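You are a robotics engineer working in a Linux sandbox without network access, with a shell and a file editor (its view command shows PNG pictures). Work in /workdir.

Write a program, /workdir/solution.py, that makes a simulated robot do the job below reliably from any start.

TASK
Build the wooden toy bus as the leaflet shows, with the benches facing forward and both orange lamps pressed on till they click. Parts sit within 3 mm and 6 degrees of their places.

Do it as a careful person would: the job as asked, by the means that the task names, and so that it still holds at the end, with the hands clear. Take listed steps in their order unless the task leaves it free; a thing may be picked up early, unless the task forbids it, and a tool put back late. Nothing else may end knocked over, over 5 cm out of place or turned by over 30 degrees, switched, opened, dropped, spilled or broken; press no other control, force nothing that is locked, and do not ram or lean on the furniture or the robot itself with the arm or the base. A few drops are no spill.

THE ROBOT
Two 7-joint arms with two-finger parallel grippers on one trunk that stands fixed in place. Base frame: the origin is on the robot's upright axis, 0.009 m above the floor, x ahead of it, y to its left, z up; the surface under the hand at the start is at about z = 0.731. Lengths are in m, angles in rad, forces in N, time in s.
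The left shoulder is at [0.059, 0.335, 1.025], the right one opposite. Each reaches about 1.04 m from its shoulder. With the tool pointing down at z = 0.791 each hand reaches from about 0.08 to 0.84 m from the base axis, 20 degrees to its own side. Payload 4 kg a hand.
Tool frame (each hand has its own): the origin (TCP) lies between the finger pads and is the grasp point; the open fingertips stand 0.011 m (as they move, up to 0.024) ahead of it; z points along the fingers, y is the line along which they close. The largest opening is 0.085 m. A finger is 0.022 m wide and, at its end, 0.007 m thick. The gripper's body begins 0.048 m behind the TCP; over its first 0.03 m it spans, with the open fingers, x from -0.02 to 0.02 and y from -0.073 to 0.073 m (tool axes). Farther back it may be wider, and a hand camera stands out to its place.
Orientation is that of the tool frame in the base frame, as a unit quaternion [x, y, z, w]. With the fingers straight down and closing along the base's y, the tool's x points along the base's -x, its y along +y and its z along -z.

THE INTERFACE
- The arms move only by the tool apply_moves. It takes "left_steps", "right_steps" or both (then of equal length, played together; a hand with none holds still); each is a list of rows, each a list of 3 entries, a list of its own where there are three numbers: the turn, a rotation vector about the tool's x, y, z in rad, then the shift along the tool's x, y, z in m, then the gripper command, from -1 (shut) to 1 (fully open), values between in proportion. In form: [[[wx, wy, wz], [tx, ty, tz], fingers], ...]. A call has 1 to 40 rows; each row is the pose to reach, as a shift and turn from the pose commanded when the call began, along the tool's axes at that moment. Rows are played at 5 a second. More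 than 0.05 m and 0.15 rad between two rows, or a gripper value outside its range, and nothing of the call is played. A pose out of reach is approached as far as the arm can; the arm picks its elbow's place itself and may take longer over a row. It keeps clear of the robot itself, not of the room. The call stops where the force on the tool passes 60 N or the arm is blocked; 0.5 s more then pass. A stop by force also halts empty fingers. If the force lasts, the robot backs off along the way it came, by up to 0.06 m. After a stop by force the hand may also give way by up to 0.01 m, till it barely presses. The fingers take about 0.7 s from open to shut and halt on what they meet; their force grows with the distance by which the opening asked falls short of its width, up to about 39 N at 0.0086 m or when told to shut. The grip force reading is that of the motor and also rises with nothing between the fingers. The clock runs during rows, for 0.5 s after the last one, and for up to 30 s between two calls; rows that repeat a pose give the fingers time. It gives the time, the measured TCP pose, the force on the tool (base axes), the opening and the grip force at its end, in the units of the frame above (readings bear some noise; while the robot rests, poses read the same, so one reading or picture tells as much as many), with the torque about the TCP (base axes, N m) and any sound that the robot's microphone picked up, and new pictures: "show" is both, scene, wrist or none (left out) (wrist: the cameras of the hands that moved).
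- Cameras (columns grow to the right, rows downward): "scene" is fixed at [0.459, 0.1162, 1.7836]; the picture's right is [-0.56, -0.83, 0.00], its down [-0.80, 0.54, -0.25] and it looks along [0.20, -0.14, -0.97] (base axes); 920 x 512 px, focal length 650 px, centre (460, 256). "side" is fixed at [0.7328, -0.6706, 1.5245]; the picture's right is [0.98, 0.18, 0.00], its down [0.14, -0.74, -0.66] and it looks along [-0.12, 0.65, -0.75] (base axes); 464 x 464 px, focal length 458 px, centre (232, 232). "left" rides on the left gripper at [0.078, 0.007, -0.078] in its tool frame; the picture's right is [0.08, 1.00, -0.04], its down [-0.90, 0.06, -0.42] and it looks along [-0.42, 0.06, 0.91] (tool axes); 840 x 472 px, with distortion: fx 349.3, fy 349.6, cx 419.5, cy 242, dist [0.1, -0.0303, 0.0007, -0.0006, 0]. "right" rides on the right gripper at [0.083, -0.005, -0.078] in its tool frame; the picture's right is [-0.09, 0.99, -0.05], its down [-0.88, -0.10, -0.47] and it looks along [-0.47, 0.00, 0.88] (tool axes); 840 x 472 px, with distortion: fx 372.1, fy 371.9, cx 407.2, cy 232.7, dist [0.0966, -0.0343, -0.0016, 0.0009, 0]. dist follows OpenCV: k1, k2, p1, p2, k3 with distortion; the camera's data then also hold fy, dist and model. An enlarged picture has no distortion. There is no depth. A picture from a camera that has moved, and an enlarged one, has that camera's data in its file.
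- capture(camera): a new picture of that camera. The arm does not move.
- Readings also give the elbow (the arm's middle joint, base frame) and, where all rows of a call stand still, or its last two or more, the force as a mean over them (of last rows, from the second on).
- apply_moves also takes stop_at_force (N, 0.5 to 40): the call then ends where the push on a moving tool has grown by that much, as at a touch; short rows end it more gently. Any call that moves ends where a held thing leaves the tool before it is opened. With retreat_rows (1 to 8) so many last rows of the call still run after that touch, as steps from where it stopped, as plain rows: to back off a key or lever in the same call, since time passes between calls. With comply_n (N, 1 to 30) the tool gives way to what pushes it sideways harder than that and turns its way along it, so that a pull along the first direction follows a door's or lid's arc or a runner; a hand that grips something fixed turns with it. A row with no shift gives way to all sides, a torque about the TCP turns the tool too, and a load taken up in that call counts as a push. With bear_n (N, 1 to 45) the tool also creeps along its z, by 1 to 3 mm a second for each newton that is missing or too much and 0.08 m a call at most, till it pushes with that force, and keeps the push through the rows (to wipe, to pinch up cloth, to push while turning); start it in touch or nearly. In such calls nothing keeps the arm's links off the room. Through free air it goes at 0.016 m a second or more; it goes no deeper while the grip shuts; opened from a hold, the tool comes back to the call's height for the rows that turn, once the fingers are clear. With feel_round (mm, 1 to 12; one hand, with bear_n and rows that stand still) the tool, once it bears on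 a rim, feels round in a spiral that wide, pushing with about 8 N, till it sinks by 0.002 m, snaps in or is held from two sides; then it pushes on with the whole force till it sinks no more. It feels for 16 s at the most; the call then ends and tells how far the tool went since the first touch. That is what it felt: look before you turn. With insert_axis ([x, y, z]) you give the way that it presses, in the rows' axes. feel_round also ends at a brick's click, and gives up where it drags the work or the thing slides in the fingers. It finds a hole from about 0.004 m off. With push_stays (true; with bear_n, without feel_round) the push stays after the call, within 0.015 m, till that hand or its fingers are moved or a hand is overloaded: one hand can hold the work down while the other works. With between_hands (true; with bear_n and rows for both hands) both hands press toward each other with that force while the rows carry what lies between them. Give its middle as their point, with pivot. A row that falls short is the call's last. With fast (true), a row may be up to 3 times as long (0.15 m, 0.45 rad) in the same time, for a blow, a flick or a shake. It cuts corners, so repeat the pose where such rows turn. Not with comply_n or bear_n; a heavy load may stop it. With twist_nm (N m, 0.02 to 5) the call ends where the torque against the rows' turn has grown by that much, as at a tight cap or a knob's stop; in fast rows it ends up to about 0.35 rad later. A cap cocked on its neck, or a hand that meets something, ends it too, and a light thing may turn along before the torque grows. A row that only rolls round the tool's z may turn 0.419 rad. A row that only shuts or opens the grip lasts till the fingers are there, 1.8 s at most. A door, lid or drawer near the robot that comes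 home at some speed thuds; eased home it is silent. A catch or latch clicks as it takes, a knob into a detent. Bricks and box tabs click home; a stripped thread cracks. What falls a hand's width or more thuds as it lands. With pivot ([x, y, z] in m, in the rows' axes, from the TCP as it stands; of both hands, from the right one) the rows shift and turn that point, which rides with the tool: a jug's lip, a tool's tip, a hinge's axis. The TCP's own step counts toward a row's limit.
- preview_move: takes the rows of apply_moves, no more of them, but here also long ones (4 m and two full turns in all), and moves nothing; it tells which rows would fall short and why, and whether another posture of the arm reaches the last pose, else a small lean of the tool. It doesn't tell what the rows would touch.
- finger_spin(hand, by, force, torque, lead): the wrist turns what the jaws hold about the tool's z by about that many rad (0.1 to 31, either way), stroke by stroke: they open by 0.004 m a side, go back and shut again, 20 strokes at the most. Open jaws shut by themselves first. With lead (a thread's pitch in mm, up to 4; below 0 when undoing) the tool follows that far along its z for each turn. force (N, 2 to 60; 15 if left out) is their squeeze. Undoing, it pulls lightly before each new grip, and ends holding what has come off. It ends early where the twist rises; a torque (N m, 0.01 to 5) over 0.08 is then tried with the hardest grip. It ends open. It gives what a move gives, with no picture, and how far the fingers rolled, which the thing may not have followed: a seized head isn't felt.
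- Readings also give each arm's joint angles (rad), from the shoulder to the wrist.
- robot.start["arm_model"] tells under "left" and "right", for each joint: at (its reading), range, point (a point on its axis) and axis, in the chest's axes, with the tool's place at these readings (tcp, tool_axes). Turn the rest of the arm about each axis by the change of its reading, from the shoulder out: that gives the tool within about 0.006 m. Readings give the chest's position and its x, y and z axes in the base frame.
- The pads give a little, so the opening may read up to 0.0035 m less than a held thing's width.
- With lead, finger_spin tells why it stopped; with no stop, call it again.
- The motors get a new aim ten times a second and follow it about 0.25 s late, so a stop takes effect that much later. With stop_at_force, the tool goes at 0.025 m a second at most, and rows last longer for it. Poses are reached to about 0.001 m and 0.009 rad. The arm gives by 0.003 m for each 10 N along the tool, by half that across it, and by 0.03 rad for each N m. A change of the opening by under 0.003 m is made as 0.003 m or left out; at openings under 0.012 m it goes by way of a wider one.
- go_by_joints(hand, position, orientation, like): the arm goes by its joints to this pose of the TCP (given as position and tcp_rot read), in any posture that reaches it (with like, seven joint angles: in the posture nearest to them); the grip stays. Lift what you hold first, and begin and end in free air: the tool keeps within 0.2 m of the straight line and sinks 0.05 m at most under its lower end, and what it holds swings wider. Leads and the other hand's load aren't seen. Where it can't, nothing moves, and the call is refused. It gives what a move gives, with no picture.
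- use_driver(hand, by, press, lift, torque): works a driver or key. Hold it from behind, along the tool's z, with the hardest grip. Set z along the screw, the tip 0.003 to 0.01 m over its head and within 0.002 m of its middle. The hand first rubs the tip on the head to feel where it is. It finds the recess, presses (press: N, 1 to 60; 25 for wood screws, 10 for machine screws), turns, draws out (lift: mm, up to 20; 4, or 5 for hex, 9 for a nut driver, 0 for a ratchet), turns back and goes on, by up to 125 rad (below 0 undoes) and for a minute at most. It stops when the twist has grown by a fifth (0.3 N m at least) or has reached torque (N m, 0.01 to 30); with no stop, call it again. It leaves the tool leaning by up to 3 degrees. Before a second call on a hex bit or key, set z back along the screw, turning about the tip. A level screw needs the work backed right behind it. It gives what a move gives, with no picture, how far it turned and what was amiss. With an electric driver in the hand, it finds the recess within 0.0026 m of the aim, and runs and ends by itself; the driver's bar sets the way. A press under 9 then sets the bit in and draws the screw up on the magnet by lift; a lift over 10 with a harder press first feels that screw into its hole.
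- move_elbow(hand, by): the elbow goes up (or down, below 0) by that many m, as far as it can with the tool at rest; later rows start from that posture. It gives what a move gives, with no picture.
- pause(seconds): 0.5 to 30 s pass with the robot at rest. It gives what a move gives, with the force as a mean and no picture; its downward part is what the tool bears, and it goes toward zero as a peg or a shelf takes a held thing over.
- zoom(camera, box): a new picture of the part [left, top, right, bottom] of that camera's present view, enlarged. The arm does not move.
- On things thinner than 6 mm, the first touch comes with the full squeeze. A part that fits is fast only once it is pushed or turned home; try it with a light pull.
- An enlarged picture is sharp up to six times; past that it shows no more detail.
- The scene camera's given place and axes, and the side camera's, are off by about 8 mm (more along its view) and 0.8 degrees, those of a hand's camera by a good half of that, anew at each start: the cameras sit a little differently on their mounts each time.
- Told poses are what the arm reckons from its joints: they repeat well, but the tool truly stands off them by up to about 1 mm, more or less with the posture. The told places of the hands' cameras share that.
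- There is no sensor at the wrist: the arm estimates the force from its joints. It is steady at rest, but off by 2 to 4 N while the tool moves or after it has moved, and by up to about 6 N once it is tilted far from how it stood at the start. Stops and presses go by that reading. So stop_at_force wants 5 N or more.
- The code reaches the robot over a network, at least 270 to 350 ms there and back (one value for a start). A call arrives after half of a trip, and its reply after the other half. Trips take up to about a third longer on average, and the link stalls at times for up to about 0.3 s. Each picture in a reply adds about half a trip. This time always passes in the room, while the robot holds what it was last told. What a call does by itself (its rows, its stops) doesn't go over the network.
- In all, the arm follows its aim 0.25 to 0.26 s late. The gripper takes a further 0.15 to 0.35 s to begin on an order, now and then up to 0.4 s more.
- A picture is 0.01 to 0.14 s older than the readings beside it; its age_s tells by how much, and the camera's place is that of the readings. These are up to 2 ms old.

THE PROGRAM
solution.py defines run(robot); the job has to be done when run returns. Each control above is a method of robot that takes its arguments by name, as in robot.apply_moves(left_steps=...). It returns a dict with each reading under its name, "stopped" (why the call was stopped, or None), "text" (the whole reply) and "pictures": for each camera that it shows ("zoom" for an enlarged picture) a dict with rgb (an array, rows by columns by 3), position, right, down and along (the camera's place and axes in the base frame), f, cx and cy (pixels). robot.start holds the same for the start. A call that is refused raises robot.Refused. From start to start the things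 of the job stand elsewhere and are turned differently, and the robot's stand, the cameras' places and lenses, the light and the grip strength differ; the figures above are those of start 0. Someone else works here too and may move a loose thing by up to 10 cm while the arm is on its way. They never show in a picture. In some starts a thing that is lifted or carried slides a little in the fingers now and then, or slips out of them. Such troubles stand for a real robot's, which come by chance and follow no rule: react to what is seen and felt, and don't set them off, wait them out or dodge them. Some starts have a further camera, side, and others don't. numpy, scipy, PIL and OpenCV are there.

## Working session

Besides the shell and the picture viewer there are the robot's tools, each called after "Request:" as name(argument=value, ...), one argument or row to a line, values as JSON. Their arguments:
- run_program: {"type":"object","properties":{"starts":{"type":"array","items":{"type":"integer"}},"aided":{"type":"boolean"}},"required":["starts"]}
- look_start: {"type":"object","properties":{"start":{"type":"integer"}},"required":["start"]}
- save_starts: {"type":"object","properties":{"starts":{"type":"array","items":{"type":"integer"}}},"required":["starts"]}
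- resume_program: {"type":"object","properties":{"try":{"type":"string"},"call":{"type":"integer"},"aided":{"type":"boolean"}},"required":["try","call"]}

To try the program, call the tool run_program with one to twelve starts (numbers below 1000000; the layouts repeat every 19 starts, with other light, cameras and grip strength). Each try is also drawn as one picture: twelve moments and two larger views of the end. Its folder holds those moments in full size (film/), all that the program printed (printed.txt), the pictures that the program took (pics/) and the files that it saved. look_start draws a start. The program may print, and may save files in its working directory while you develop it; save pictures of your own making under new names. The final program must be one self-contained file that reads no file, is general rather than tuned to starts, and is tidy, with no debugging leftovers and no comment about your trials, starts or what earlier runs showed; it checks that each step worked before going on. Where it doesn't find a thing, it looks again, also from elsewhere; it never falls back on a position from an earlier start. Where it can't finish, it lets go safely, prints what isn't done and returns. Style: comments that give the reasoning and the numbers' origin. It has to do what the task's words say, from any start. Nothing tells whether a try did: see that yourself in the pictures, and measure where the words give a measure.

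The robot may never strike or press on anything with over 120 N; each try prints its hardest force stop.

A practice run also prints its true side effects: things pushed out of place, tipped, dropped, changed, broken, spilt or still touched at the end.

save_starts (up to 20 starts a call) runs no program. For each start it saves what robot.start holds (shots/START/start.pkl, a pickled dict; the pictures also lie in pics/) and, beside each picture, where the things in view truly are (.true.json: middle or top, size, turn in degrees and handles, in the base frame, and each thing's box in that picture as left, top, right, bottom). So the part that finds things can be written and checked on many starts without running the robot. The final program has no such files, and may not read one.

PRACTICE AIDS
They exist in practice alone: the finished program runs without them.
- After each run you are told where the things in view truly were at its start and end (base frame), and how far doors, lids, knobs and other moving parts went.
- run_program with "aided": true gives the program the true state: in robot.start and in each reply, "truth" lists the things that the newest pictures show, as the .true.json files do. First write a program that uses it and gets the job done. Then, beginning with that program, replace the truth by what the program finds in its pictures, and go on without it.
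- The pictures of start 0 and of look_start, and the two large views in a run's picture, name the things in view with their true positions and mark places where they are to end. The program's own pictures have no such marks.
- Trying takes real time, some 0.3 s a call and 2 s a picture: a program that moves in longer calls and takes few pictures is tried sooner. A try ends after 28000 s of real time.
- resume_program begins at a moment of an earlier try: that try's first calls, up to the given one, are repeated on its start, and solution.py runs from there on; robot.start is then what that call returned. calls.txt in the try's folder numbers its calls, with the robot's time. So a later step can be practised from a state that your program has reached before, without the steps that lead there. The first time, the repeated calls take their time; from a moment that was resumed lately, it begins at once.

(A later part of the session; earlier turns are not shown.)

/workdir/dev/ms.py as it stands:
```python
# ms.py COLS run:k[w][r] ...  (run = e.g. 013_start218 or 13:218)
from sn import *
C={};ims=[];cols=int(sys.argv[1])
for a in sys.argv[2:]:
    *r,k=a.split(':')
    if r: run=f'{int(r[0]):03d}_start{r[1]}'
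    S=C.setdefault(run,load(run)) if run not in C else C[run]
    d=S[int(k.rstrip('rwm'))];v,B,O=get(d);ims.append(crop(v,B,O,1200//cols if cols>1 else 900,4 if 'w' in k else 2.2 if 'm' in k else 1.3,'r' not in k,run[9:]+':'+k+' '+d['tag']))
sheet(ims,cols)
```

```bash
cd /workdir && grep -n "plan_slide" dev/hooks.py; cat dev/drop.py; grep -n "DROP\|FAILED\|mounted\|MOUNT" runs/019_start22/log.txt | head -60
```

```text
37:wrap(None,'plan_slide',lambda r,w,n,t:log('SLIDE',n,t[:3,3]*1e3,ln(t),r*1e3,f'{D.dt:.0f}s'))

# ---- drop drill: my own test opens the fingers once for some parts ----
import traceback
D.todo=set();D.rng=None
def dropit(arm,how):
    D.todo.discard(D.b.place.held);log('DROP',D.b.place.held,how,arm.pose[:3,3]*1e3)
    arm.set_opening(max(arm.width+.004,.0125));arm.set_opening(min(.085,arm.width+.02));raise Setback('drill')
_rise=Arm.rise
def rise(arm):
    if arm.load and D.b.place.held in D.todo and sys._getframe(1).f_code.co_name=='pick' and D.rng.random()<.85:
        H=[p for p in arm.way_back if p[2,3]>arm.aim[2,3]+5*MM];k=D.rng.integers(1,len(H)+1)
        arm.go(straight(arm.aim,H[0],.008)+H[1:k]);dropit(arm,'rise')
    _rise(arm)
Arm.rise=rise
_insert=Builder.insert
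def insert(b,name,plan):
    if name in D.todo:
        arm=plan.arm;to=plan.put.path[0][:3,3]-arm.aim[:3,3];to[2]=max(0,to[2])
        rows=straight(arm.aim,shifted(arm.aim,to*D.rng.uniform(.2,.9)))
        if D.rng.random()<.6 and arm.rehearse(arm.joints,rows): arm.go(rows);dropit(arm,'carry')
        b.pilot.descend(plan.put,FAR);dropit(arm,'bus')
    return _insert(b,name,plan)
Builder.insert=insert
_mount=Builder.mount
def mount(b,name):
    if D.rng is None:
        D.rng=np.random.default_rng(int(b.place.table*1e9));D.todo={n for n in PARTS if D.rng.random()<(.3 if "bench" in n else .9 if n in RACK_PLACES else .6)}
    R=b.place.riders['chassis']
    if name=='roof' and not {'back panel','windscreen'}<=set(R) or SEATS[name][2]==ROOF_TOP and 'roof' not in R: return
    try: _mount(b,name)
    except Exception as e:
        print('FAILED',name,e if isinstance(e,Impasse) else traceback.format_exc())
        b.finish()
Builder.mount=mount
def run(robot):
    so=sys.stdout;sys.stdout=open('log.txt','w')
    try: _run(Spy(robot))
    finally:
        sys.stdout.close();sys.stdout=so;L=open('log.txt').read().split('\n')
        print(sum('DROP' in l for l in L),'drops',sum('MOUNTED' in l for l in L),'mounted',*[l[:80] for l in L if 'FAILED' in l])
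21:[45 126] MOUNTED green bench wall 175 cpu 29
37:[66 165] MOUNTED red bench wall 219 cpu 34
53:[87 212] MOUNTED blue bench wall 270 cpu 39
59:[96 238] DROP yellow bench rise [662.9 284.3 831.1]
80:[133 313] MOUNTED yellow bench wall 372 cpu 53
110:[181 434] MOUNTED left lamp wall 502 cpu 58
116:[190 465] DROP right lamp rise [ 528.1 -346.8  811.9]
148:[248 586] MOUNTED right lamp wall 678 cpu 75
155:[257 607] DROP grille rise [591.9  85.6 831.5]
175:FAILED grille dev: too many examinations
184:[358 1034] DROP bonnet carry [ 596.  -291.7  937.6]
207:[394 1106] MOUNTED bonnet wall 1693 cpu 367
224:[416 1154] MOUNTED back panel wall 1749 cpu 370
231:[425 1173] DROP windscreen rise [633.8 152.2 852.7]
260:[456 1226] MOUNTED windscreen wall 1856 cpu 375
266:[466 1261] DROP roof rise [ 712.4 -150.1  873.9]
304:[532 1458] MOUNTED roof wall 2258 cpu 525
311:[542 1476] DROP drum carry [ 517.5 -100.5  999.9]
336:[584 1611] MOUNTED drum wall 2489 cpu 607
352:[605 1650] MOUNTED trunk wall 2535 cpu 609
368:[633 1721] DROP bale rise [438.8 -40.  818.7]
389:[670 1800] MOUNTED bale wall 2703 cpu 631
395:[679 1817] DROP churn rise [ 625.9 -582.   967.2]
414:FAILED churn dev: too many examinations
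421:[752 2184] DROP ladder rise [613.5 118.6 902. ]
445:[790 2295] MOUNTED ladder wall 3438 cpu 949
452:[800 2326] DROP sign rise [570.4  58.4 851.2]
478:FAILED sign Traceback (most recent call last):
```

```bash
cd /workdir && cat src/50_workplace.py
```

```text
# ---------------------------------------------------------------------------
# What is known of the workplace
# ---------------------------------------------------------------------------

def resized(body, eye, level):
    """The body that looks the same from the eye, but has its origin on that level."""
    ratio = (level - eye[2]) / (body.pose[2, 3] - eye[2])
    return Body(body.shape, frame(body.pose[:3, :3], eye + ratio * (body.pose[:3, 3] - eye)),
                ratio * body.scale)


def on(base, name, place):
    """The part of that name, at a place (mm) on the chassis or the rack."""
    return Body(PARTS[name].shape, frame(base.pose[:3, :3], base.world(np.array(place) * MM)), base.scale)


class Workplace:
    """The table and the things on it, as last seen."""

    def __init__(self):
        self.table = 0.735  # The task gives this to about 1 cm; the hands' cameras then measure it.
        self.scale = 0.97
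        self.outline = None
        self.things = {}
        self.riders = {"chassis": [], "rack": []}
        self.askew = set()
        self.held = None
        self.handled = set()
        self.last_seen = 0.6 * X

    def group(self, name):
        """The name, and those of the parts that move with it."""
        return [name, *self.riders.get(name, ())]

    def bodies(self, names):
        return [self.things[name] for name in names]

    def without(self, *names):
        return [body for name, body in self.things.items() if name not in names]

    def loose(self):
        """The parts that lie about; large and gaudy ones first, as they are surest to be found."""
        placed = [*self.riders["chassis"], *self.riders["rack"], self.held]
        return sorted((name for name in PARTS if name not in placed),
                      key=lambda name: ("green" in name, -PARTS[name].shape.radius))

    def lose(self, name):
        """Note that a part has left its place."""
        self.last_seen = self.things.pop(name).middle
        self.askew.discard(name)
        self.handled.add(name)
        self.riders["rack"] = [rider for rider in self.riders["rack"] if rider != name]

    def freedom(self, name):
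        return ASKEW if name in self.askew or name in self.riders["rack"] else STANDING

    def inland(self, point):
        """How far the point lies inside the table's edge."""
        return cv2.pointPolygonTest(self.outline, (float(point[0]), float(point[1])), True)

    def credit(self, body, views, others):
        """1 for a body that stands free and in sight, down to 0 for one that is buried or hidden.

        The few edges that such a pose leaves to be seen would fit almost anywhere.
        """
        shape = body.shape
        core = body.world(shape.skin - 3.5 * MM * shape.skin_normals)  # Allows for errors of seeing.
        inside = [other.shape.distance(other.local(core)) < 0 for other in others
                  if length(other.middle - body.middle) < other.radius + body.radius]
        buried = np.any([core[:, 2] < self.table, *inside], axis=0).mean()  # A tenon is up to a sixth.
        seen = max(view.share(body, others) for view in views)
        return np.clip(1.25 - 1.5 * buried, 0, 1) * min(1.0, 2 * seen)

    def table_colour(self, views):
        """The table's colour in the pictures: it is most of the greener half of what lies ahead."""
        grid = lattice(np.arange(0.4, 0.9, 0.01), np.arange(-0.7, 0.7, 0.01), [self.table])
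        samples = [view.sample(view.rgb, grid[view.shows(grid)]) for view in views]
        colours = unit(np.vstack(samples) + 0.01)
        greenness = np.log(colours) @ (-1, 2, -1)
        return np.median(colours[greenness >= np.median(greenness)], axis=0)

    def bare(self, view):
        """The pixels of the table's tint. That lies 0.08 from grey, whatever the camera's cast."""
        tint = unit(cv2.blur(view.rgb, (3, 3)) / self.table_colour([view]))
        return length(tint - unit(np.ones(3))) < 0.037

    def find_table(self, view):
        green = ndimage.binary_opening(ndimage.median_filter(self.bare(view), 3), iterations=3)
        labels, _ = ndimage.label(ndimage.binary_closing(green, iterations=4))
        pixels = np.argwhere(labels == np.bincount(labels[labels > 0]).argmax())[::7, ::-1]
        self.outline = cv2.convexHull(np.float32(view.on_level(pixels, self.table)[:, :2]))

    def hunt(self, bodies, views, others, freedom=STANDING, count=7):
        """Look for the bodies all over the first view; the others show parts of it larger."""
        lead = bodies[0]
        places = [place for place in blobs(views[0], lead, others) if self.inland(place) > 0]
        best = 0.0, bodies
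        for place in places[:count]:
            rim = place + 1.2 * lead.radius * np.array([X, -X, Y, -Y])
            view = max(views, key=lambda view: (view.shows(rim).sum(), view.focal))
            trial = moved(bodies, frame(origin=place - lead.middle))
            score, found = locate(trial, view, others, freedom, 0.6 * lead.radius)
            if freedom is STANDING:
                score *= self.credit(found[0], [view], others)
            if score > best[0] and view.shows(found[0].corners()).mean() > 0.6:
                best = score, found
            if best[0] > SURE + 0.1:
                break
        return best

    def find_chassis(self, view):
        """A first guess from the scene camera alone, or None."""
        level = self.table + self.scale * DECK_HEIGHT
        guess = Body(CHASSIS, frame(origin=level * Z), self.scale)
        score, (chassis,) = self.hunt([guess], [view], [], FLOATING)
        return resized(chassis, view.eye, level) if score > LIKELY else None

    def find_leaflet(self, view):
        """The tent card is where fine print is densest. It comes in sizes of its own."""
        light = view.lab()[..., 0]
        ink = np.float32(light < 0.75 * ndimage.grey_closing(light, 7)) * (
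            ndimage.maximum_filter(light, 9) > np.percentile(light, 60))
        guess = Body(LEAFLET, frame(origin=self.table * Z))
        density = ndimage.gaussian_filter(ink, 0.07 / view.grain(self.things["chassis"].middle))
        places = view.on_level(np.indices(view.size).T, guess.middle[2]).reshape(-1, 3)
        behind = places[:, 0] > self.things["chassis"].middle[0] + 0.15
        place = places[np.argmax(density.ravel() * behind)]
        pose = shifted(guess.pose, place - guess.middle)
        others, found = self.without("leaflet"), []
        for scale in np.geomspace(0.9, 1.35, 8):
            bodies = [Body(LEAFLET, pose, scale)]
            for reach, angles in ((0.18, np.linspace(-1, 1, 21)), (0.08, np.linspace(-0.2, 0.2, 9))):
                _, bodies = max(search(bodies, view, others, reach, angles), key=first)
            bodies = fit(bodies, [view], others, FLOATING, 0.025)
            found.append((agreement(bodies, [view], others), bodies[0]))
        score, leaflet = max(found, key=first)
        self.things["leaflet"] = resized(leaflet, view.eye, self.table)
        return score

    def find_rack(self, views):
        if "rack" in self.things:
            self.follow("rack", views[:1])
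            return
        rack = Body(RACK, frame(origin=self.table * Z), self.scale)
        parts = [on(rack, name, place) for name, place in RACK_PLACES.items()]
        score, bodies = self.hunt([rack, *parts], views, self.without(*RACK_PLACES))
        if score > LIKELY:
            self.riders["rack"] = list(RACK_PLACES)
            self.things.update(zip(self.group("rack"), bodies))

    def find_part(self, name, views):
        """Look for a loose part: where it was, then anywhere on the table, on any side.

        It is taken to be where it was until it is clearly seen elsewhere. Gives the agreement.
        """
        part, others = PARTS[name], self.without(name)
        best, known = 0.0, self.things.get(name)
        if known is None and name in RACK_PLACES and "rack" in self.things:
            known = on(self.things["rack"], name, RACK_PLACES[name])
        if known:
            found = fit([known], views[-4:], others, self.freedom(name), 6 * MM)
            best = agreement(found, views[-4:], others)
            if best > LIKELY:
                best, self.things[name] = best + 0.1, found[0]
        for rest in part.rests:
            if best > SURE:
                break
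            score, found = self.hunt([part.lying(rest, self.table, self.scale)], views, others)
            if score > max(best, LIKELY + 0.1 * (name in self.things)):
                best, self.things[name] = score, found[0]
                self.askew.discard(name)
        return best

    def suspects(self, name, view):
        """Spots of the part's colours that nothing known accounts for, the likeliest first."""
        shape, others = PARTS[name].shape, self.without(name)
        grain = view.grain(view.on_level(view.size / 2, self.table))
        strange = np.max([view.paint(colour) for colour in set(shape.skin_colours) - {"wood"}], axis=0)
        strange *= ~self.bare(view) & ~view.covered([self.things["leaflet"]])
        for colour in PAINTS:
            known = ndimage.maximum_filter(view.covered(others, colour), round(0.008 / grain))
            strange *= 1 - known * view.paint(colour)
        # What falls comes to rest within 0.1 m as a rule, but it may bounce or roll much further.
        places = view.on_level(np.indices(view.size).T, self.table)
        nearness = 1 / (1 + length((places - self.last_seen)[..., :2]) / 0.1)
        heap = cv2.GaussianBlur(strange, (0, 0), 0.3 * shape.radius / grain)
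        for pixel in peaks(heap * nearness, 0.02):
            if self.inland(view.on_level(pixel, self.table)) > 0.01:
                yield self.landing(name, view.eye, view.on_level(pixel, self.table))

    def landing(self, name, start, end):
        """About where the part's middle is, if it lies on the first thing on a line down."""
        slope = (end - start) / (end[2] - start[2])
        points = end + np.outer(self.table + np.arange(0.25, 0, -0.005) - end[2], slope)
        surfaces = cKDTree(np.vstack([body.cloud() for body in self.without(name)]))
        met = next(iter(points[surfaces.query(points)[0] < 0.008]), points[-1])
        return met + min(0.35 * PARTS[name].shape.radius, 0.02) * slope

    def examine(self, name, spot, views):
        """Look for a part at the spot, flat on the table or else at any angle.

        Gives the best agreement and the body that has it, which is noted if it is sure.
        """
        part = PARTS[name]
        for base in self.riders:  # The part may have shoved what it fell against.
            if base in self.things and views[-1].extent([self.things[base]], []) > 100:
                group = self.bodies(self.group(base))
                self.move(base, group[0].pose, fit(group, views, [], STANDING, 8 * MM)[0].pose)
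        # A loose neighbour that does not show in its place has been knocked aside.
        others = [body for other, body in self.things.items()
                  if length(body.middle - spot) < body.radius + 0.15
                  and (other not in self.loose() or agreement([body], views, []) > 0.15)]

        def best(results):
            return max(((score * self.credit(found, views, others), found)
                        for score, (found,) in results[:30]), key=first)

        guesses = [locate([self.lying_at(part, rest, spot)], view, others, STANDING, 0.035)[1]
                   for rest in part.rests for view in views]
        score, found = flat = best(best_fits(guesses, views, others, STANDING, 3 * MM))
        if score < SURE + 0.15:
            guess = Body(part.shape, np.eye(4), self.scale).centred(spot)
            score, found = max(flat, best(locate_askew(guess, views, others, self.table)),
                               key=lambda result: result[0] + 0.05 * (result is flat))
        if score > SURE - 0.05:
            self.things[name] = found
            (self.askew.discard if found is flat[1] else self.askew.add)(name)
        return score, found

    def lying_at(self, part, rest, spot):
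        body = part.lying(rest, self.table, self.scale)
        return body.at(shifted(body.pose, (*spot[:2], 0)))

    def settle(self, name, view):
        """Refit a part that does not lie flat. In the rack's slots, parts lean by up to 5 degrees."""
        body = self.things[name]
        across, along, _ = body.pose[:3, :3].T
        foot = body.world(body.shape.corners[:, 2].min() * Z)
        guesses = [moved([body], about(foot, np.concatenate([shift * across, lean * along])))
                   for shift in (0, 0.006, -0.006) for lean in (0, 0.08, -0.08)]
        return best_fits(guesses, [view], self.without(name), ASKEW, 4 * MM)[0]

    def watch(self, wanted, view):
        """Note what has been moved within 0.15 m of where a hand's camera looks."""
        centre = view.on_level(view.centre, self.table)
        if wanted in self.riders["rack"]:
            self.follow("rack", [view], reach=8 * MM)
            for name in self.riders["rack"]:
                score, (found,) = self.settle(name, view)
                if score > SURE:
                    self.things[name] = found
        for name in self.loose():
            body = self.things.get(name)
            if (name != wanted and body and length(body.middle - centre) < 0.15
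                    and view.share(body, self.without(name)) > 0.7):
                self.find_part(name, [view])

    def confirm(self, name, view):
        """Settle from close by how a part lies; False if it is not there."""
        body, part, others = self.things[name], PARTS[name], self.without(name)
        if self.freedom(name) is ASKEW:
            score, found = self.settle(name, view)
        else:
            score, found = locate([body], view, others, STANDING, 0.012)
            for rest in part.rests if score < 0.8 or name in self.handled else ():
                rival = locate([self.lying_at(part, rest, body.middle)], view, others, STANDING, 0.015)
                score, found = max((score, found), rival, key=first)
        self.things[name] = found[0]
        if score < LIKELY:
            self.lose(name)
        return score >= LIKELY

    def seated(self, name, views):
        """Whether the part is seen in its seat, well within the 3 mm and 6 degrees asked for."""
        seat, others = self.seat(name), self.without(name)
        snug = fit([seat], views, others, SNUG, 2 * MM)
        free = fit([seat], views, others, TUMBLED / 3, 6 * MM)
        # The free fit also follows the picture's errors, so it has to be clearly the better.
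        gain = edge_agreement(free, views, others) - edge_agreement(snug, views, others)
        found, = free if gain > 0.1 else snug
        angle = length(twist_between(PARTS[name].nearest_alike(seat.pose, found.pose), found.pose)[3:])
        right = length(found.middle - seat.middle) < 2.3 * MM and angle < 0.08
        self.things[name] = seat if right else found
        self.askew.add(name)
        # Shade and glare dull the colours, so only their plain absence counts.
        if (edge_agreement([found], views, others) < LIKELY
                or colour_agreement([found], views, others) < 0.08):
            self.lose(name)
            return False
        return right

    def seat(self, name):
        return on(self.things["chassis"], name, SEATS[name])

    def move(self, name, old, new):
        """Move a thing and its riders as one of them has moved, from one pose to the other."""
        motion = about(old[:3, 3], twist_between(old, new))
        for member in self.group(name):
            self.things[member], = moved([self.things[member]], motion)

    def follow(self, name, views, members=None, reach=4 * MM):
        """Refine a thing's pose from the pictures; if it is not there, look around for it.

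        Only the given members of its group are looked at. Gives the agreement.
        """
        members = members or self.group(name)
        bodies, others = self.bodies(members), self.without(*members)
        found = fit(bodies, views, others, STANDING, reach)
        score = agreement(found, views[-1:], others)
        results = [(score, found, bodies)]
        bodies, others = self.bodies(self.group(name)), self.without(*self.group(name))
        if score < SURE:
            score, found = locate(bodies, views[-1], others, STANDING, min(0.11, 1.5 * bodies[0].radius))
            results.append((score - 0.05, found, bodies))
        if max(results, key=first)[0] < LIKELY:
            results.append((*self.hunt(bodies, views[-1:], others, count=3), bodies))
        score, found, bodies = max(results, key=first)
        if score >= LIKELY:
            self.move(name, bodies[0].pose, found[0].pose)
        return score
```

```bash
cd /workdir && sed -n 148,183p runs/019_start22/log.txt | cut -c1-170; echo; n=$(grep -n "DROP grille" runs/019_start33/log.txt | cut -d: -f1); sed -n "$((n-7)),$((n+45))p" runs/019_start33/log.txt | cut -c1-170; cat dev/hooks.py | cut -c1-220
```

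```text
[248 586] MOUNTED right lamp wall 678 cpu 75
[248 586] plan grille right 0.3 w43 o59 lean 0/0  2s
[251 595]  follow rack [-0.5  0.1  0.2 -0.7 -0.5 -0.6] 0.81 #71
[252 595]  confirm 0.96/0.96 #72
[252 595] plan grille right 0.2 w43 o59 lean 0/0  0s
[254 600]  near [ 0.1 -0.   0.1  2.  -0.3 -0.5] 0.93 #73
[255 603]   guarded True [-0.2 -0.1 -0.2  0.1  2.6  2.3] [-0.6, -1.6, 0.8]
[257 607] DROP grille rise [591.9  85.6 831.5]
Looking again: drill.
[267 621]  follow chassis [-0.2 -2.3 -0.1  2.1 -0.3 -0.8] 0.74 #74
[267 621]  follow rack [ 0.2 -0.6 -0.1 -1.5  1.   2.1] 0.67 #75
[267 621] find roof 1.07 1s [ 713.4 -153.5  745.4] #76
[267 621] survey done 14s
[273 634] EXAMINE grille False flat [592.7  86.6 765.1] 0.53   85s true [592.  87. 766.] #77 #78 #79
[280 677] EXAMINE grille False flat [ 567.5 -151.6  809.3] 0.24   74s true [592.  87. 766.] #80 #81 #82
[286 713] EXAMINE grille False flat [ 517.  -145.   809.3] 0.24   66s true [592.  87. 766.] #83 #84 #85
[297 766] find grille 0.36 3s  #86
[303 777] EXAMINE grille False flat [470.2 104.  749.3] 0.23   46s true [592.  87. 766.] #87 #88 #89
[306 814] find grille 0.58 5s [592.4  87.  765.4] #90
[311 828] find grille 0.00 1s  #91
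[317 838] EXAMINE grille False flat [561.1 146.6 764.3] 0.30   62s true [592.  87. 766.] #92 #93 #94
[319 872] find grille 0.00 4s  #95
[325 881] EXAMINE grille False flat [602.  146.7 824.3] 0.13   57s true [592.  87. 766.] #96 #97 #98
[328 917] find grille 0.00 8s  #99
[334 926] EXAMINE grille False flat [ 460.3 -633.5  749.3] 0.23   67s true [592.  87. 766.] #100 #101 #102
[336 959] find grille 0.00 4s  #103
[342 968] EXAMINE grille False flat [ 764.4 -415.8  769.3] 0.42   78s true [592.  87. 766.] #104 #105 #106
FAILED grille dev: too many examinations
[343 1002] plan bonnet right 0.8 w42 o58 lean 8/7  5s
[347 1009]  confirm 0.92/0.92 #107
[347 1009] plan bonnet right 0.6 w57 o73 lean 7/7  1s
[352 1021]  confirm 0.94/0.94 #108
[352 1021] plan bonnet right 0.5 w57 o73 lean 8/7  0s
[354 1024]  near [-0.  -0.   0.2 -0.1 -0.1  0.1] 0.93 #109
[355 1028]   guarded True [ 0.  -0.2 -0.4  0.4  3.5  0.2] [-0.4, -2.1, 0.5]
[357 1032]  picked width 57.2 57.1

[215 564] MOUNTED right lamp wall 675 cpu 118
[215 564] plan grille left 0.2 w44 o60 lean 0/0  1s
[218 571]  follow rack [ 0.3  0.3  0.6 -0.4  1.  -0.7] 0.86 #63
[219 571]  confirm 0.75/0.75 #64
[219 571] plan grille left 0.1 w44 o60 lean 4/0  0s
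[221 576]  near [  0.8  -1.5  -0.  -51.4 -24.3   3.1] 0.93 #65
[222 579]   guarded True [-0.1 -0.2  0.2  2.3 -2.1 -0.3] [-0.1, 0.2, 0.1]
[224 583] DROP grille rise [579.2 375.4 803.4]
Looking again: drill.
[228 590]   > apply_moves {} stopped in row 4 (left hand): the held thing left the tool; the commanded pose is now the measured one
Looking again: the left arm was stopped (stopped in row 4 (left hand): the held thing left the tool; the commanded pose is now the measured one).
[235 596]  follow chassis [-0.7  6.2 -0.2  0.1 -0.6 -1.8] 0.70 #66
[235 596]  follow rack [-0.6 -0.4 -0.1  1.  -1.2  1. ] 0.62 #67
[235 596] find roof 0.85 1s [734.6 147.2 747.9] #68
[235 596] find red bench 0.00 23s  #69
[235 596] survey done 41s
[241 622] EXAMINE grille False flat [579.4 375.3 766.6] 0.56   82s true [580. 375. 766.] #70 #71 #72
[247 660] EXAMINE grille False flat [480.2 299.8 750.3] 0.38   67s true [580. 375. 766.] #73 #74 #75
[253 698] EXAMINE grille False flat [535.5 346.7 770.3] 0.43   65s true [580. 375. 766.] #76 #77 #78
[261 738] EXAMINE grille False flat [541.3 323.6 750.3] 0.22   46s true [580. 375. 766.] #79 #80 #81
[267 777] find grille 0.41 6s  #82
[269 783] find grille 0.15 4s  #83
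[273 794] find grille 0.00 4s  #84
[279 804] EXAMINE grille False flat [643.3 205.3 800.3] 0.19   58s true [580. 375. 766.] #85 #86 #87
[282 842] find grille 0.00 3s  #88
[288 850] EXAMINE grille False flat [ 460.2 -150.3  750.3] 0.26   62s true [580. 375. 766.] #89 #90 #91
[290 881] find grille 0.00 2s  #92
[296 890] EXAMINE grille False flat [ 715.7 -168.8  750.3] 0.29   75s true [580. 375. 766.] #93 #94 #95
[298 923] find grille 0.00 1s  #96
[304 931] EXAMINE grille False flat [ 486.8 -386.1  750.3] 0.33   47s true [580. 375. 766.] #97 #98 #99
FAILED grille dev: too many examinations
[305 962] plan bonnet left 0.4 w59 o75 lean 0/0  4s
[309 974]  confirm 0.92/0.92 #100
[309 974] plan bonnet left 0.3 w59 o75 lean 0/0  0s
[311 978]  near [ 0.1  0.   0.  -0.1 -0.1 -0. ] 0.96 #101
[312 982]   guarded True [ 0.2  0.5  0.1  3.8 -0.3 -1.4] [0.0, 0.3, -1.1]
[314 986]   > apply_moves {} stopped in row 5 (left hand): the held thing left the tool; the commanded pose is now the measured one
Looking again: the left arm was stopped (stopped in row 5 (left hand): the held thing left the tool; the commanded pose is now the measured one).
[322 996]  follow chassis [-0.3 -0.1 -0.1 -1.1 -0.6 -0.2] 0.74 #102
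[322 996]  follow rack [  2.6   3.1   0.    0.5  -1.4 -44.8] 0.62 #103
[322 996] find roof 0.85 1s [734.5 147.2 748. ] #104
[322 996] find red bench 0.00 24s  #105
[322 996] survey done 38s
[328 1020] EXAMINE bonnet True flat [ 488.1 -220.6  751.8] 0.94 [ 488.8 -220.5  751.5] [-0.  0. -1.] 4s true [ 490. -220.  752.] #106 #107 #108
[328 1020] plan bonnet right 0.1 w59 o75 lean 0/0  0s
[332 1029]  confirm 0.95/0.95 #109
[332 1029] plan bonnet right 0.1 w59 o75 lean 0/0  0s
[334 1034]  near [ 0.  -0.  -0.1 -0.1  0.1  0.6] 0.95 #110
[335 1037]   guarded True [ 0.3  0.2 -0.8  2.2  3.2  1.7] [-0.2, -1.1, 0.3]
[337 1041] DROP bonnet rise [ 488.7 -220.4  813.1]
Looking again: drill.
[347 1053]  follow chassis [ 0.  -0.  -0.1 -0.6 -0.6 -0.1] 0.74 #111
[347 1053]  follow rack [ 0.1  0.  -0.   0.9 -1.3 -1.9] 0.63 #112
wrap(None,'plan_move',lambda P,pl,arms,n,*a,**k:log('plan',n,'NONE',f'{D.dt:.0f}s') if not P else log('plan',n,P.arm.side,f'{P.cost:.1f} w{P.grip.width*1e3:.0f} o{P.pick.opening*1e3:.0f} lean {ln(P.pick.path[-1]) if P.pi
wrap(None,'calibrate',lambda b,S:log('calib',len(S),round(b.scale,4),b.pose[:3,3]*1e3,round(b.pose[2,3]-b.scale*DECK_HEIGHT,4),[round(float(agreement([b],[s[1]],[])),2) for s in S]))
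_rs=robust_step
def robust_step(r,o,w,state,reach):
    if len(state)>20: D.state=state
    return _rs(r,o,w,state,reach)
wrap(Builder,'measure_chassis',lambda r,b:log('sigmas',np.abs(D.state[7:]).reshape(-1,6).max(1)))
def th(w,n): return [w.things[n]] if n in w.things else []
wrap(Workplace,'find_part',lambda r,w,n,V:(r<SURE or (D.dt>.5 and D.n>30)) and log('find',n,f'{r:.2f} {D.dt:.0f}s',w.things[n].middle*1e3 if n in w.things else '',snap('find '+n,V[0],th(w,n),w.without(n))))
wrap(Builder,'survey',lambda r,b:log('survey done',f'{D.dt:.0f}s'))
wrap(Builder,'mount',lambda r,b,n:log('MOUNTED',n,f'wall {time.time()-D.w:.0f} cpu {time.process_time():.0f}'))
def sc(w,n,V): return f'{edge_agreement(th(w,n),V,w.without(n)):.2f}/{agreement(th(w,n),V,w.without(n)):.2f}' if th(w,n) else 'LOST'
wrap(Workplace,'confirm',lambda r,w,n,v:log(' confirm',sc(w,n,[v]),snap('confirm '+n,v,th(w,n),w.without(n))))
wrap(Workplace,'seated',lambda r,w,n,V:log(' seated',r,tw(w.seat(n).pose,D.fit[0].pose),sc(w,n,V),snap('seated '+n,V[-1],D.fit,w.without(n))))
def afit(r,B,V,O,*a):
    D.fit=r
    if sys._getframe(2).f_code.co_name=='pick': log(' near',tw(B[0].pose,r[0].pose),f'{edge_agreement(r,V[-1:],O):.2f}',snap('near',V[-1],r,O))
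wrap(None,'fit',afit)
wrap(Builder,'pick',lambda P,b,n:log(' picked width',round(P.arm.width*1e3,1),round(P.grip.width*1e3,1)))
wrap(None,'fit_in_hand',lambda r,b,t,v,O:log(' grip',tw(inverse(t)@b.pose,inverse(t)@r.pose),f'{edge_agreement([r],[v],O):.2f}',snap('grip',v,[r],O)))
_follow=Workplace.follow
def follow(w,n,V,members=None,**k):
    m=members or w.group(n);old=w.things[m[0]].pose;r=_follow(w,n,V,members,**k)
    log(' follow',m[0],tw(old,w.things[m[0]].pose),f'{r:.2f}',snap('follow '+n,V[-1],[w.things[x] for x in m],w.without(*m)));return r
Workplace.follow=follow
wrap(Arm,'play',lambda r,arm,path,*a,**k:('stop_at_force' in k or 'bear_n' in k) and log('  guarded' if 'stop_at_force' in k else f'  bear {k["bear_n"]}',r,tw(path[-1],arm.pose),arm.reply[arm.side+'_ft_force']))
_init=Builder.__init__
def init(s,r): _init(s,r);D.b=s
Builder.__init__=init
ATTEMPTS=9
def aex(r,w,n,spot,V):
    s0,fb=r;r=n in w.things;t=D.truth.get(TN.get(n));log('EXAMINE',n,r,'askew' if n in w.askew else 'flat',spot*1e3,f'{s0:.2f}',w.things[n].middle*1e3 if r else '',-w.things[n].pose[2,:3] if r else '',f'{D.dt:.0f}s','tru
    if t and t['centre'][2]<.7: raise Impasse('dev: on the floor')
    D.ex=0 if r else getattr(D,'ex',0)+1
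    if D.ex>7: D.ex=0;raise Impasse('dev: too many examinations')
wrap(Workplace,'examine',aex)
wrap(None,'plan_slide',lambda r,w,n,t:log('SLIDE',n,t[:3,3]*1e3,ln(t),r*1e3,f'{D.dt:.0f}s'))
TN={'chassis':'toy bus chassis','bonnet':'blue toy bonnet','back panel':'green back panel','windscreen':'white windscreen frame','ladder':'orange toy ladder','grille':'silver toy grille','sign':'red roof sign','roof':'ye
_run=run
def run(robot):
    so=sys.stdout;sys.stdout=open('log.txt','w')
    try: _run(Spy(robot))
    finally:
        sys.stdout.close();sys.stdout=so;L=open('log.txt').read().split('\n')
        print('\n'.join([l[:110] for l in L if l and l[0]!='['][:12]+[l for l in L if 'MOUNTED' in l][-1:]))
```

```bash
cd /workdir && sed -i "s/wrap(None,'plan_slide',lambda r,w,n,t:/wrap(None,'plan_slide',lambda r,w,n,a,t:/" dev/hooks.py && cat dev/ex.py dev/sn.py && cat src/30_vision.py
```

```text
# offline test of examine on logged cases
from sn import *
import time
def cases(run,false=False):
    for f in sorted(glob.glob(f'/workdir/runs/{run:03d}_start*/log.txt')):
        s=int(re.search(r'start(\d+)',f)[1])
        for l in open(f):
            m=re.match(r'.*EXAMINE (.*) (True|False) (\w+) \[(.*?)\].*true \[(.*?)\] (.*)',l)
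            if m:
                spot,true=(np.array(x.split(),float)*MM for x in (m[4],m[5]))
                if abs(spot-true).max()<.046 or false and m[2]=='True' and true[2]<.7: yield s,m[1],m[2],m[3],spot,true,[int(k[1:]) for k in m[6].split()]
if __name__=='__main__':
  run=int(sys.argv[1]);C=[c for c in cases(run,len(sys.argv)>3) if (c[2],c[3])!=('True','flat') or c[5][2]<.7]
  C=[c for c in C if len(sys.argv)<5 or f'{c[0]}:{c[6][0]}' in sys.argv[4:]][int(sys.argv[2])::2]
  for s,name,ok,kind,spot,true,K in C:
    w,arms,S=wsnap(run,s,K[0],False);V=[get(S[k])[0] for k in K];t=time.time()
    sc,b=w.examine(name,spot,V);o=''
    if name in w.things:
        try:
            P=plan_move(w,arms,name);o='NONE' if not P else 'ANY' if not P.put else 'final' if P.final else 'relay'
            if not P:
                pts,_=b.skin_from(b.middle+Z);pts=pts[np.argsort(length((pts-b.middle)[:,:2]))];r=plan_touch(w,arms,name,pts[:len(pts)//2:len(pts)//24+1]);o+=str(plan_slide(w,name,r.arm,r.path[-1])*1e3)
        except Setback as e: o+=str(e)
    print(s,K[0],name,ok,f'{sc:.2f}',np.round((b.middle-true)*1e3),-b.pose[2,:3],o,f'{time.time()-t:.0f}s',flush=True)
from lib import *
def mk(L):
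    out=[]
    for n,p,s in L:
        sh={'chassis':CHASSIS,'rack':RACK,'leaflet':LEAFLET}.get(n) or (PARTS[n].shape if n in PARTS else hand_shape(round(abs(n)*1e3)))
        b=Body(sh,p,s);b.name=n;out.append(b)
    return out
def load(run):
    S={}
    with open((glob.glob(f'/workdir/runs/{run}/snaps.pkl')+glob.glob(f'/workdir/runs/{run}*/snaps.pkl'))[0],'rb') as f:
        while 1:
            try: d=pickle.load(f);S[d['k']]=d
            except EOFError: return S
def get(d):
    v=View(np.float32(cv2.imdecode(d['jpg'],1)[...,::-1]/255),d['pose'],d['f'],d['c'],mk(d['blinds']))
    return v,mk(d['bodies']),mk(d['others'])
def crop(v,B,O,size=500,m=1.3,draw=True,label=''):
    if B:
        p=np.clip(v.project(np.vstack([b.corners() for b in B])),0,v.size);c=(p.min(0)+p.max(0))/2;h=np.maximum(np.ptp(p,axis=0),20)*m/2
    else: c=v.size/2;h=v.size/2
    h=np.minimum(h,v.size/2);W=np.array([size,int(size*.7)]);k=(W/2/h).min()
    M=np.array([[k,0,W[0]/2-k*c[0]],[0,k,W[1]/2-k*c[1]]])
    v2=View(cv2.warpAffine(v.rgb,M,tuple(W),flags=cv2.INTER_CUBIC),v.pose,v.focal*k,M@[*v.centre,1],v.blinds)
    im=overlay(v2,B,O) if draw else u8(v2.rgb)
    cv2.putText(im,label,(3,14),0,.5,(255,255,255),1,cv2.LINE_AA);return im
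def sheet(ims,cols=2,out='/tmp/o.png'):
    ims=ims+[ims[0]*0]*(-len(ims)%cols)
    cv2.imwrite(out,np.vstack([np.hstack(ims[i:i+cols]) for i in range(0,len(ims),cols)])[...,::-1])
def wsnap(run,s,k,extra=True):
    import types
    S=load(f'{run:03d}_start{s}/');d=S[k];v,B,O=get(d);w=Workplace();w.table=d['table']
    for b in O+(B if extra else []):
        n=b.name
        if n=='left lamp' and n in w.things: n='right lamp'
        w.things[n]=b
    w.scale=w.things['chassis'].scale
    for n,b in w.things.items():
        if n in SEATS and length(w.seat(n).middle-b.middle)<.002: w.riders['chassis'].append(n)
        if n in RACK_PLACES and length(on(w.things['rack'],n,RACK_PLACES[n]).middle-b.middle)<.008: w.riders['rack'].append(n)
    st=pickle.load(open(f'/workdir/shots/{s if s<60 else s%19}/start.pkl','rb'));w.find_table(mkview(st['pictures']['scene']))
    rob=types.SimpleNamespace(start=st)
    return w,[Arm(rob,'left'),Arm(rob,'right')],S
if __name__=='__main__':
    S=load(sys.argv[1]);ims=[];cols=int(sys.argv[2])
    for a in sys.argv[3:]:
        d=S[int(a.rstrip('rw'))];v,B,O=get(d);ims.append(crop(v,B,O,1200//cols if cols>1 else 900,4 if 'w' in a else 1.3,'r' not in a,a+' '+d['tag']))
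    sheet(ims,cols)
# ---------------------------------------------------------------------------
# Seeing: colours tell roughly where a thing is, its edges tell exactly.
# ---------------------------------------------------------------------------

# Hue and its tolerance in degrees, then the ranges of saturation and of brightness.
# They are wide, because glare pales the paint and the hand shades it.
PAINTS = {
    "red": (2, 17, 0.25, 1, 0.15, 1),
    "orange": (24, 13, 0.48, 1, 0.3, 1),
    "yellow": (48, 15, 0.34, 1, 0.3, 1),
    "green": (130, 30, 0.22, 1, 0.1, 1),
    "blue": (220, 25, 0.22, 1, 0.1, 1),
    "brown": (25, 25, 0.2, 1, 0.1, 0.7),
    "straw": (40, 16, 0.25, 0.65, 0.3, 1),
    "wood": (32, 22, 0.25, 0.65, 0.3, 1),
    "silver": (0, 360, 0, 0.16, 0.28, 1),
    "white": (0, 360, 0, 0.15, 0.45, 1),
    "black": (0, 360, 0, 1, 0, 0.25),
}
TABLE_GREEN = np.array([0.555, 0.64, 0.53])  # Gives a rough white balance; paper then refines it.

# How a thing may differ from a guess, as standard deviations of shift and turn.
SNUG = np.diag([0.5 * MM, 0.5 * MM, 0.5 * MM, 0.01, 0.01, 0.01])
STANDING = np.diag([0.01, 0.01, 0.7 * MM, 0.003, 0.003, 0.2])
FLOATING = np.diag([0.02, 0.02, 0.03, 0.01, 0.01, 0.2])
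ASKEW = np.diag([0.005, 0.005, MM, 0.04, 0.04, 0.06])
TUMBLED = np.diag([0.01, 0.01, 0.01, 0.3, 0.3, 0.3])
# A true pose agrees with a picture by 0.6 to 0.9, a wrong thing seldom by over 0.45.
SURE, LIKELY, FAINT = 0.62, 0.45, 0.35


class View:
    """A picture without distortion, its camera's pose, and the bodies that blind it."""

    def __init__(self, rgb, pose, focal, centre, blinds=()):
        self.rgb, self.pose, self.focal, self.centre = rgb, pose, focal, centre
        self.blinds = list(blinds)
        self.size = np.array(rgb.shape[1::-1])
        self.layers = {}

    @property
    def eye(self):
        return self.pose[:3, 3]

    def project(self, points):
        seen = (points - self.eye) @ self.pose[:3, :3]
        return self.centre + self.focal * seen[..., :2] / np.maximum(seen[..., 2:], 1e-3)

    def on_level(self, pixels, z):
        rays = np.insert((pixels - self.centre) / self.focal, 2, 1, axis=-1) @ self.pose[:3, :3].T
        return self.eye + rays * (z - self.eye[2]) / np.minimum(rays[..., 2:], -1e-3)

    def shows(self, points):
        pixels = self.project(points)
        return ((pixels >= 3) & (pixels < self.size - 3)).all(axis=-1)

    def grain(self, point):
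        """The size of a pixel at that point."""
        return length(point - self.eye) / self.focal

    def sample(self, image, points):
        pixels = self.project(points).astype(np.float32)
        if not pixels.size:
            return np.zeros(pixels.shape[:-1] + image.shape[2:])
        values = cv2.remap(image, pixels.reshape(len(pixels), -1, 2), None, cv2.INTER_LINEAR,
                           borderMode=cv2.BORDER_REPLICATE)
        return values.reshape(pixels.shape[:-1] + image.shape[2:])

    def lab(self, blur=1):
        level = int(np.clip(round(np.log2(blur)), 0, 3))
        if level not in self.layers:
            lab = cv2.cvtColor(self.rgb, cv2.COLOR_RGB2Lab)
            self.layers[level] = cv2.GaussianBlur(lab, (0, 0), 0.7 * 2 ** level)
        return self.layers[level]

    def paint(self, colour):
        """How much each pixel looks like that paint, from 0 to 1."""
        if colour not in self.layers:
            hue, tolerance, pale, rich, dark, bright = PAINTS[colour]
            h, s, v = cv2.split(cv2.cvtColor(cv2.blur(self.rgb, (3, 3)), cv2.COLOR_RGB2HSV))
            misses = ((np.abs((h - hue + 180) % 360 - 180) - tolerance) / 8 + 0.5,
                      np.maximum(pale - s, s - rich) / 0.08, np.maximum(dark - v, v - bright) / 0.15)
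            self.layers[colour] = np.prod(np.clip(1 - np.array(misses), 0, 1), axis=0)
        return self.layers[colour]

    def close_up(self, point, cell, cells):
        """The view turned to the point, with pixels of the size cell there, and which are real."""
        along = unit(point - self.eye)
        right = unit(np.cross(self.pose[:3, 1], along))
        pose = frame(np.column_stack([right, np.cross(along, right), along]), self.eye)
        steps = cell * np.arange(-cells, cells + 1)
        grid = point + steps[:, None] * right + steps[:, None, None] * pose[:3, 1]
        smooth = cv2.blur(self.rgb, (int(cell / self.grain(point)) | 1,) * 2)
        return View(self.sample(smooth, grid), pose, length(point - self.eye) / cell,
                    np.array([cells, cells])), self.shows(grid)

    def covered(self, bodies, colour=None):
        """The pixels that the bodies and the blinds take up, or their blocks of that colour."""
        mask = np.zeros(self.size[::-1], np.uint8)
        for body in (*bodies, *self.blinds):
            for block in body.shape.blocks:
                corners = body.world(block.corners)
                in_front = ((corners - self.eye) @ self.pose[:3, 2]).min() > 0.01
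                if in_front and colour in (None, block.colour):
                    cv2.fillConvexPoly(mask, cv2.convexHull(np.int32(self.project(corners))), 1)
        return mask > 0

    def screens(self, body, others):
        return [other for other in (*others, *self.blinds) if other.may_hide(body, self.eye)]

    def edges(self, body, others, blinded=True):
        screens = self.screens(body, others) if blinded else []
        points, across, weights = body.edges_from(self.eye, screens)
        inside = self.shows(points)
        return points[inside], across[inside], weights[inside]

    def extent(self, bodies, others):
        """How many of the bodies' edge points the picture shows."""
        return sum(len(self.edges(body, others)[0]) for body in bodies)

    def share(self, body, others):
        """How much of the body the picture shows, from 0 to 1."""
        return self.extent([body], others) / max(1, len(body.edges_from(self.eye)[0]))

    def skin(self, body, others):
        points, colours = body.skin_from(self.eye, self.screens(body, others))
        inside = self.shows(points)
        return points[inside], colours[inside]

    def edge_offsets(self, points, across, reach):
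        """How far across each edge point the picture has its edge, and how clear that is."""
        if not len(points):
            return np.zeros(0), np.zeros(0)
        grain = self.grain(points.mean(axis=0))
        step = max(0.7 * grain, reach / 8)
        count = max(3, round(reach / step))
        offsets = step * np.arange(-count - 2, count + 3)
        lines = points[:, None] + offsets[:, None] * across[:, None]
        profile = self.sample(self.lab(step / grain), lines)
        contrast = length(profile[:, 2:] - profile[:, :-2])
        before, here, after = contrast[:, :-2], contrast[:, 1:-1], contrast[:, 2:]
        # A parabola through each peak places it between the samples.
        offsets = offsets[2:-2] + step * (after - before) / np.maximum(
            2 * (2 * here - before - after), 1e-6)
        # The cameras' grain stays under 2 units of Lab.
        strength = ((here > before) & (here >= after) & (here > 2)) * here / (here + 8)
        best = np.arange(len(points)), np.argmax(
            strength * np.exp(-(offsets / (count * step)) ** 2), axis=1)
        return offsets[best] * (strength[best] > 0), strength[best]


def edge_rates(points, across, centre):
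    """How far a twist about the centre moves each edge point across its edge."""
    return np.hstack([across, np.cross(points - centre, across)])


def robust_step(rates, offsets, weights, state, reach):
    """A Gauss-Newton step that discounts stray edges.

    The unknowns count in their own standard deviations, and state is where they stand.
    An edge point is trusted to 1 mm only, as its neighbours share its error.
    """
    step = np.zeros(len(state))
    for tolerance in reach * np.array([1, 0.5, 0.3, 0.25, 0.25, 0.25]):
        trust = weights / (1 + ((offsets - rates @ step) / tolerance) ** 2) / MM ** 2
        step = np.linalg.solve(rates.T @ (rates * trust[:, None]) + np.eye(len(state)),
                               rates.T @ (trust * offsets) - state)
    return step


def fit(bodies, views, others, freedom, reach):
    """Move the bodies as one till their edges lie on those of the pictures.

    The columns of freedom are the twists that they may make, one standard deviation each.
    """
    state = np.zeros(6)
    centre = bodies[0].middle
    while reach > 0.7 * MM:
        rows = []
        for view, body in itertools.product(views, bodies):
            points, across, weights = view.edges(body, [*others, *bodies])
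            offsets, strength = view.edge_offsets(points, across, reach)
            rows.append((edge_rates(points, across, centre) @ freedom, offsets, weights * strength))
        step = robust_step(*map(np.concatenate, zip(*rows)), state, reach)
        state += step
        bodies = moved(bodies, about(centre, freedom @ step))
        reach *= 0.7
    return bodies


def edge_agreement(bodies, views, others):
    """The share of the bodies' edges that the pictures show where they should be."""
    rows = []
    for view, body in itertools.product(views, bodies):
        points, across, weights = view.edges(body, [*others, *bodies])
        tolerance = max(0.7 * MM, 0.9 * view.grain(body.middle))
        offsets, strength = view.edge_offsets(points, across, 2.5 * tolerance)
        rows.append((weights, np.minimum(2.5 * strength, 1) * np.exp(-(offsets / tolerance) ** 2)))
    weights, found = map(np.concatenate, zip(*rows))
    # A few points count for little. A hole that shows may be all that tells a part's underside.
    marks = found[weights == MARK]
    return weights @ found / (weights.sum() + 5) + 0.1 * (marks - 0.5).sum() / (len(marks) + 5)


def colour_agreement(bodies, views, others):
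    """The share of the bodies' surface that has its paint's colour in the pictures."""
    likeness = [np.zeros(3)]
    for view, body in itertools.product(views, bodies):
        points, colours = view.skin(body, [*others, *bodies])
        likeness += [view.sample(view.paint(colour), points[colours == colour])
                     for colour in set(colours)]
    return np.concatenate(likeness).mean()


def agreement(bodies, views, others):
    """How well the pictures bear the bodies out, from 0 to 1, by edges and by colour."""
    colour = colour_agreement(bodies, views, others)
    return edge_agreement(bodies, views, others) * min(1.0, 0.25 + colour)


def fit_in_hand(body, tool, view, others):
    """Fit a held part. The pads let it slide along the tool's x and z, and swivel about its y."""
    axes, pinch = tool[:3, :3], apply(tool, 0.014 * Z)
    ways = np.kron(np.eye(2), axes)
    ways[:3, 3:] = np.cross(axes.T, body.middle - pinch).T
    # One camera judges distance to 2 mm at best, while the fingers take a part within 0.5 mm.
    # So a part is believed to sit as it was taken, unless another pose is clearly better.
    found = fit([body], [view], others, ways * (*[0.5 * MM] * 3, 0.01, 0.02, 0.01), 3 * MM)
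    results = [(edge_agreement(found, [view], others) + 0.1, found[0])]
    for sag, swivel in itertools.product((0, 0.006, 0.012, -0.006), (0, 0.15, -0.15, 0.35, -0.35)):
        if max(results, key=first)[0] > 0.88:
            break
        guess = moved([body], about(pinch, np.concatenate([sag * axes[:, 2], swivel * axes[:, 1]])))
        found = fit(guess, [view], others, ways * (3 * MM, 0.5 * MM, 3 * MM, 0.01, 0.08, 0.01), 5 * MM)
        results.append((edge_agreement(found, [view], others), found[0]))
    return max(results, key=first)[1]


def score_maps(trials, view, others, reach, fineness):
    """How well each trial, a list of bodies, matches the picture at each shift within reach.

    All trials have the same middle. Gives their maps, and a view with the maps' pixels.
    """
    bodies = trials[0]
    centre, cell = bodies[0].middle, max(bodies[0].radius / fineness, 0.8 * MM)
    span = int(reach / cell) + 1
    cells = int(max(length(body.middle - centre) + body.radius for body in bodies) / cell) + span + 4
    patch, real = view.close_up(centre, cell, cells)
    # One layer for the edges of each of eight directions, and one for each paint.
    down, right = np.gradient(patch.lab(), axis=(0, 1))
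    slopes = np.array([length(np.cos(a) * right + np.sin(a) * down) for a in np.pi * np.arange(8) / 8])
    steepest = slopes.max(axis=0) + 1e-6
    colours = sorted({colour for body in bodies for colour in body.shape.skin_colours})
    layers = np.array([*((slopes / steepest) ** 6 * steepest / (steepest + 4)),
                       *map(patch.paint, colours)], np.float32)
    layers[:, ~real] = 0.2  # Beyond the picture, nothing speaks for or against.
    windows = np.lib.stride_tricks.sliding_window_view(layers, (2 * span + 1,) * 2, axis=(1, 2))

    def total(layer, points, weights):
        column, row = np.clip(np.round(patch.project(points)).astype(int) - span, 0, 2 * (cells - span)).T
        return np.tensordot(weights / (weights.sum() + 5), windows[layer, row, column], 1)

    maps = []
    for trial in trials:
        screens = [view.screens(body, [*others, *trial]) for body in trial]
        points, across, weights, skin, paints = map(np.concatenate, zip(*(
            body.edges_from(view.eye, screen) + body.skin_from(view.eye, screen)
            for body, screen in zip(trial, screens))))
        normal = patch.project(points + MM * across) - patch.project(points)
        direction = np.round(np.arctan2(normal[:, 1], normal[:, 0]) * 8 / np.pi).astype(int) % 8
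        maps.append(total(direction, points, weights)
                    + 0.4 * total(8 + np.searchsorted(colours, paints), skin, np.ones(len(skin))))
    return np.float32(maps), View(maps[0], patch.pose, patch.focal, np.array([span, span]))


def search(bodies, view, others, reach, angles):
    """Slide and turn the bodies on their level; gives (score, bodies) for each angle."""
    centre = bodies[0].middle
    trials = [moved(bodies, spun(centre, angle)) for angle in angles]
    maps, window = score_maps(trials, view, others, reach, fineness=22)
    pixels = np.array([np.unravel_index(scores.argmax(), scores.shape)[::-1] for scores in maps])
    return [(scores.max(), moved(trial, frame(origin=place - centre)))
            for scores, trial, place in zip(maps, trials, window.on_level(pixels, centre[2]))]


def best_fits(guesses, views, others, freedom, reach):
    """Each guess fitted, as (agreement, bodies), the best first."""
    fits = [fit(guess, views, others, freedom, reach) for guess in guesses]
    return sorted(((agreement(found, views, others), found) for found in fits), key=first, reverse=True)


def locate(bodies, view, others, freedom, reach):
    """The best pose within reach, in any heading, as (agreement, bodies).

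    Benches, lamps, roof and chassis look nearly the same from both ends, so the best
    guess and its opposite are both fitted before they are compared.
    """
    results = search(bodies, view, others, reach, 2 * np.pi * np.arange(48) / 48)
    best = max(range(48), key=lambda i: results[i][0])
    opposite = max((i % 48 for i in range(best + 22, best + 27)), key=lambda i: results[i][0])
    return best_fits([results[best][1], results[opposite][1]], [view], others, freedom,
                     max(3 * MM, bodies[0].radius / 12))[0]


def locate_askew(body, views, others, floor):
    """Poses near the body's at any angle, from several views, as (agreement, bodies), the best first."""
    # The golden angle spreads directions evenly over a sphere.
    downs = [rotation(2.4 * i * Z) @ (np.sqrt(1 - z * z), 0, z)
             for i, z in enumerate(np.linspace(-1, 1, 80))]
    trials = [[body.centred(body.middle, turn(angle * Z) @ tipped(down))]
              for down in (X, -X, Y, -Y, *downs) for angle in np.arange(24) * np.pi / 12]
    shifts = MM * lattice(*[range(-36, 37, 4)] * 3)
    lowest = np.array([trial.corners()[:, 2].min() for trial, in trials])
    total = np.float32(np.add.outer(lowest, shifts[:, 2]) > floor - 6 * MM)
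    for view in views:
        maps, window = score_maps(trials, view, [], 0.06, fineness=12)
        pixels = np.clip(window.project(body.middle + shifts), 0, window.size - 1)
        column, row = np.round(pixels).astype(int).T
        total += maps[:, row, column]
    guesses = [moved(trials[i], frame(origin=shifts[total[i].argmax()]))
               for i in np.argsort(total.max(axis=1))[-60:]]
    reach = max(3 * MM, body.radius / 8)
    results = best_fits(guesses, views, others, TUMBLED, reach)
    # Many parts have about the same outline when they are turned over.
    _, (found,) = results[0]
    flips = [[found.centred(found.middle, turn(quarters * np.pi / 2 * axis))]
             for axis in found.pose[:3, :3].T for quarters in (1, 2, 3)]
    return sorted(results + best_fits(flips, views, others, TUMBLED, reach), key=first, reverse=True)


def peaks(heap, least):
    """The pixels at which a map has its peaks, the highest first."""
    rows, columns = np.nonzero((heap == ndimage.maximum_filter(heap, 7)) & (heap > least))
    return np.column_stack([columns, rows])[np.argsort(-heap[rows, columns])]


def blobs(view, body, others):
    """Places beside the others where the body's middle may be, by its colours alone."""
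    _, colours = body.skin_from(body.middle + unit(X + Y + 4 * Z))
    level = body.middle[2]
    size = 0.4 * body.radius / view.grain(view.on_level(view.size / 2, level))
    shrink = max(1.0, size / 3)
    lab = np.uint8(view.lab() + (0, 128, 128))
    # Green and silver are near the table's own colour: it counts how a spot stands out.
    around = cv2.medianBlur(lab, min(255, int(8 * size) | 1))
    contrast = np.minimum(length(lab - around.astype(np.float32)) / 8 + (size > 20), 1)
    contrast *= ~view.covered(others)
    heap = 1.0
    for colour in set(colours):
        small = cv2.resize((0.1 + view.paint(colour)) * contrast, None, fx=1 / shrink,
                           fy=1 / shrink, interpolation=cv2.INTER_AREA)
        spot = (ndimage.gaussian_filter(small, size / shrink)
                - 0.8 * ndimage.gaussian_filter(small, 2.5 * size / shrink))
        heap = heap * np.maximum(spot, 0) ** np.mean(colours == colour)
    return view.on_level((peaks(heap, 0.005) + 0.5) * shrink - 0.5, level)
```

```bash
cd /workdir && timeout 200 python3 dev/ms.py 3 19:22:77 78 79 19:33:70 71 72
```

```text
(no output)
```

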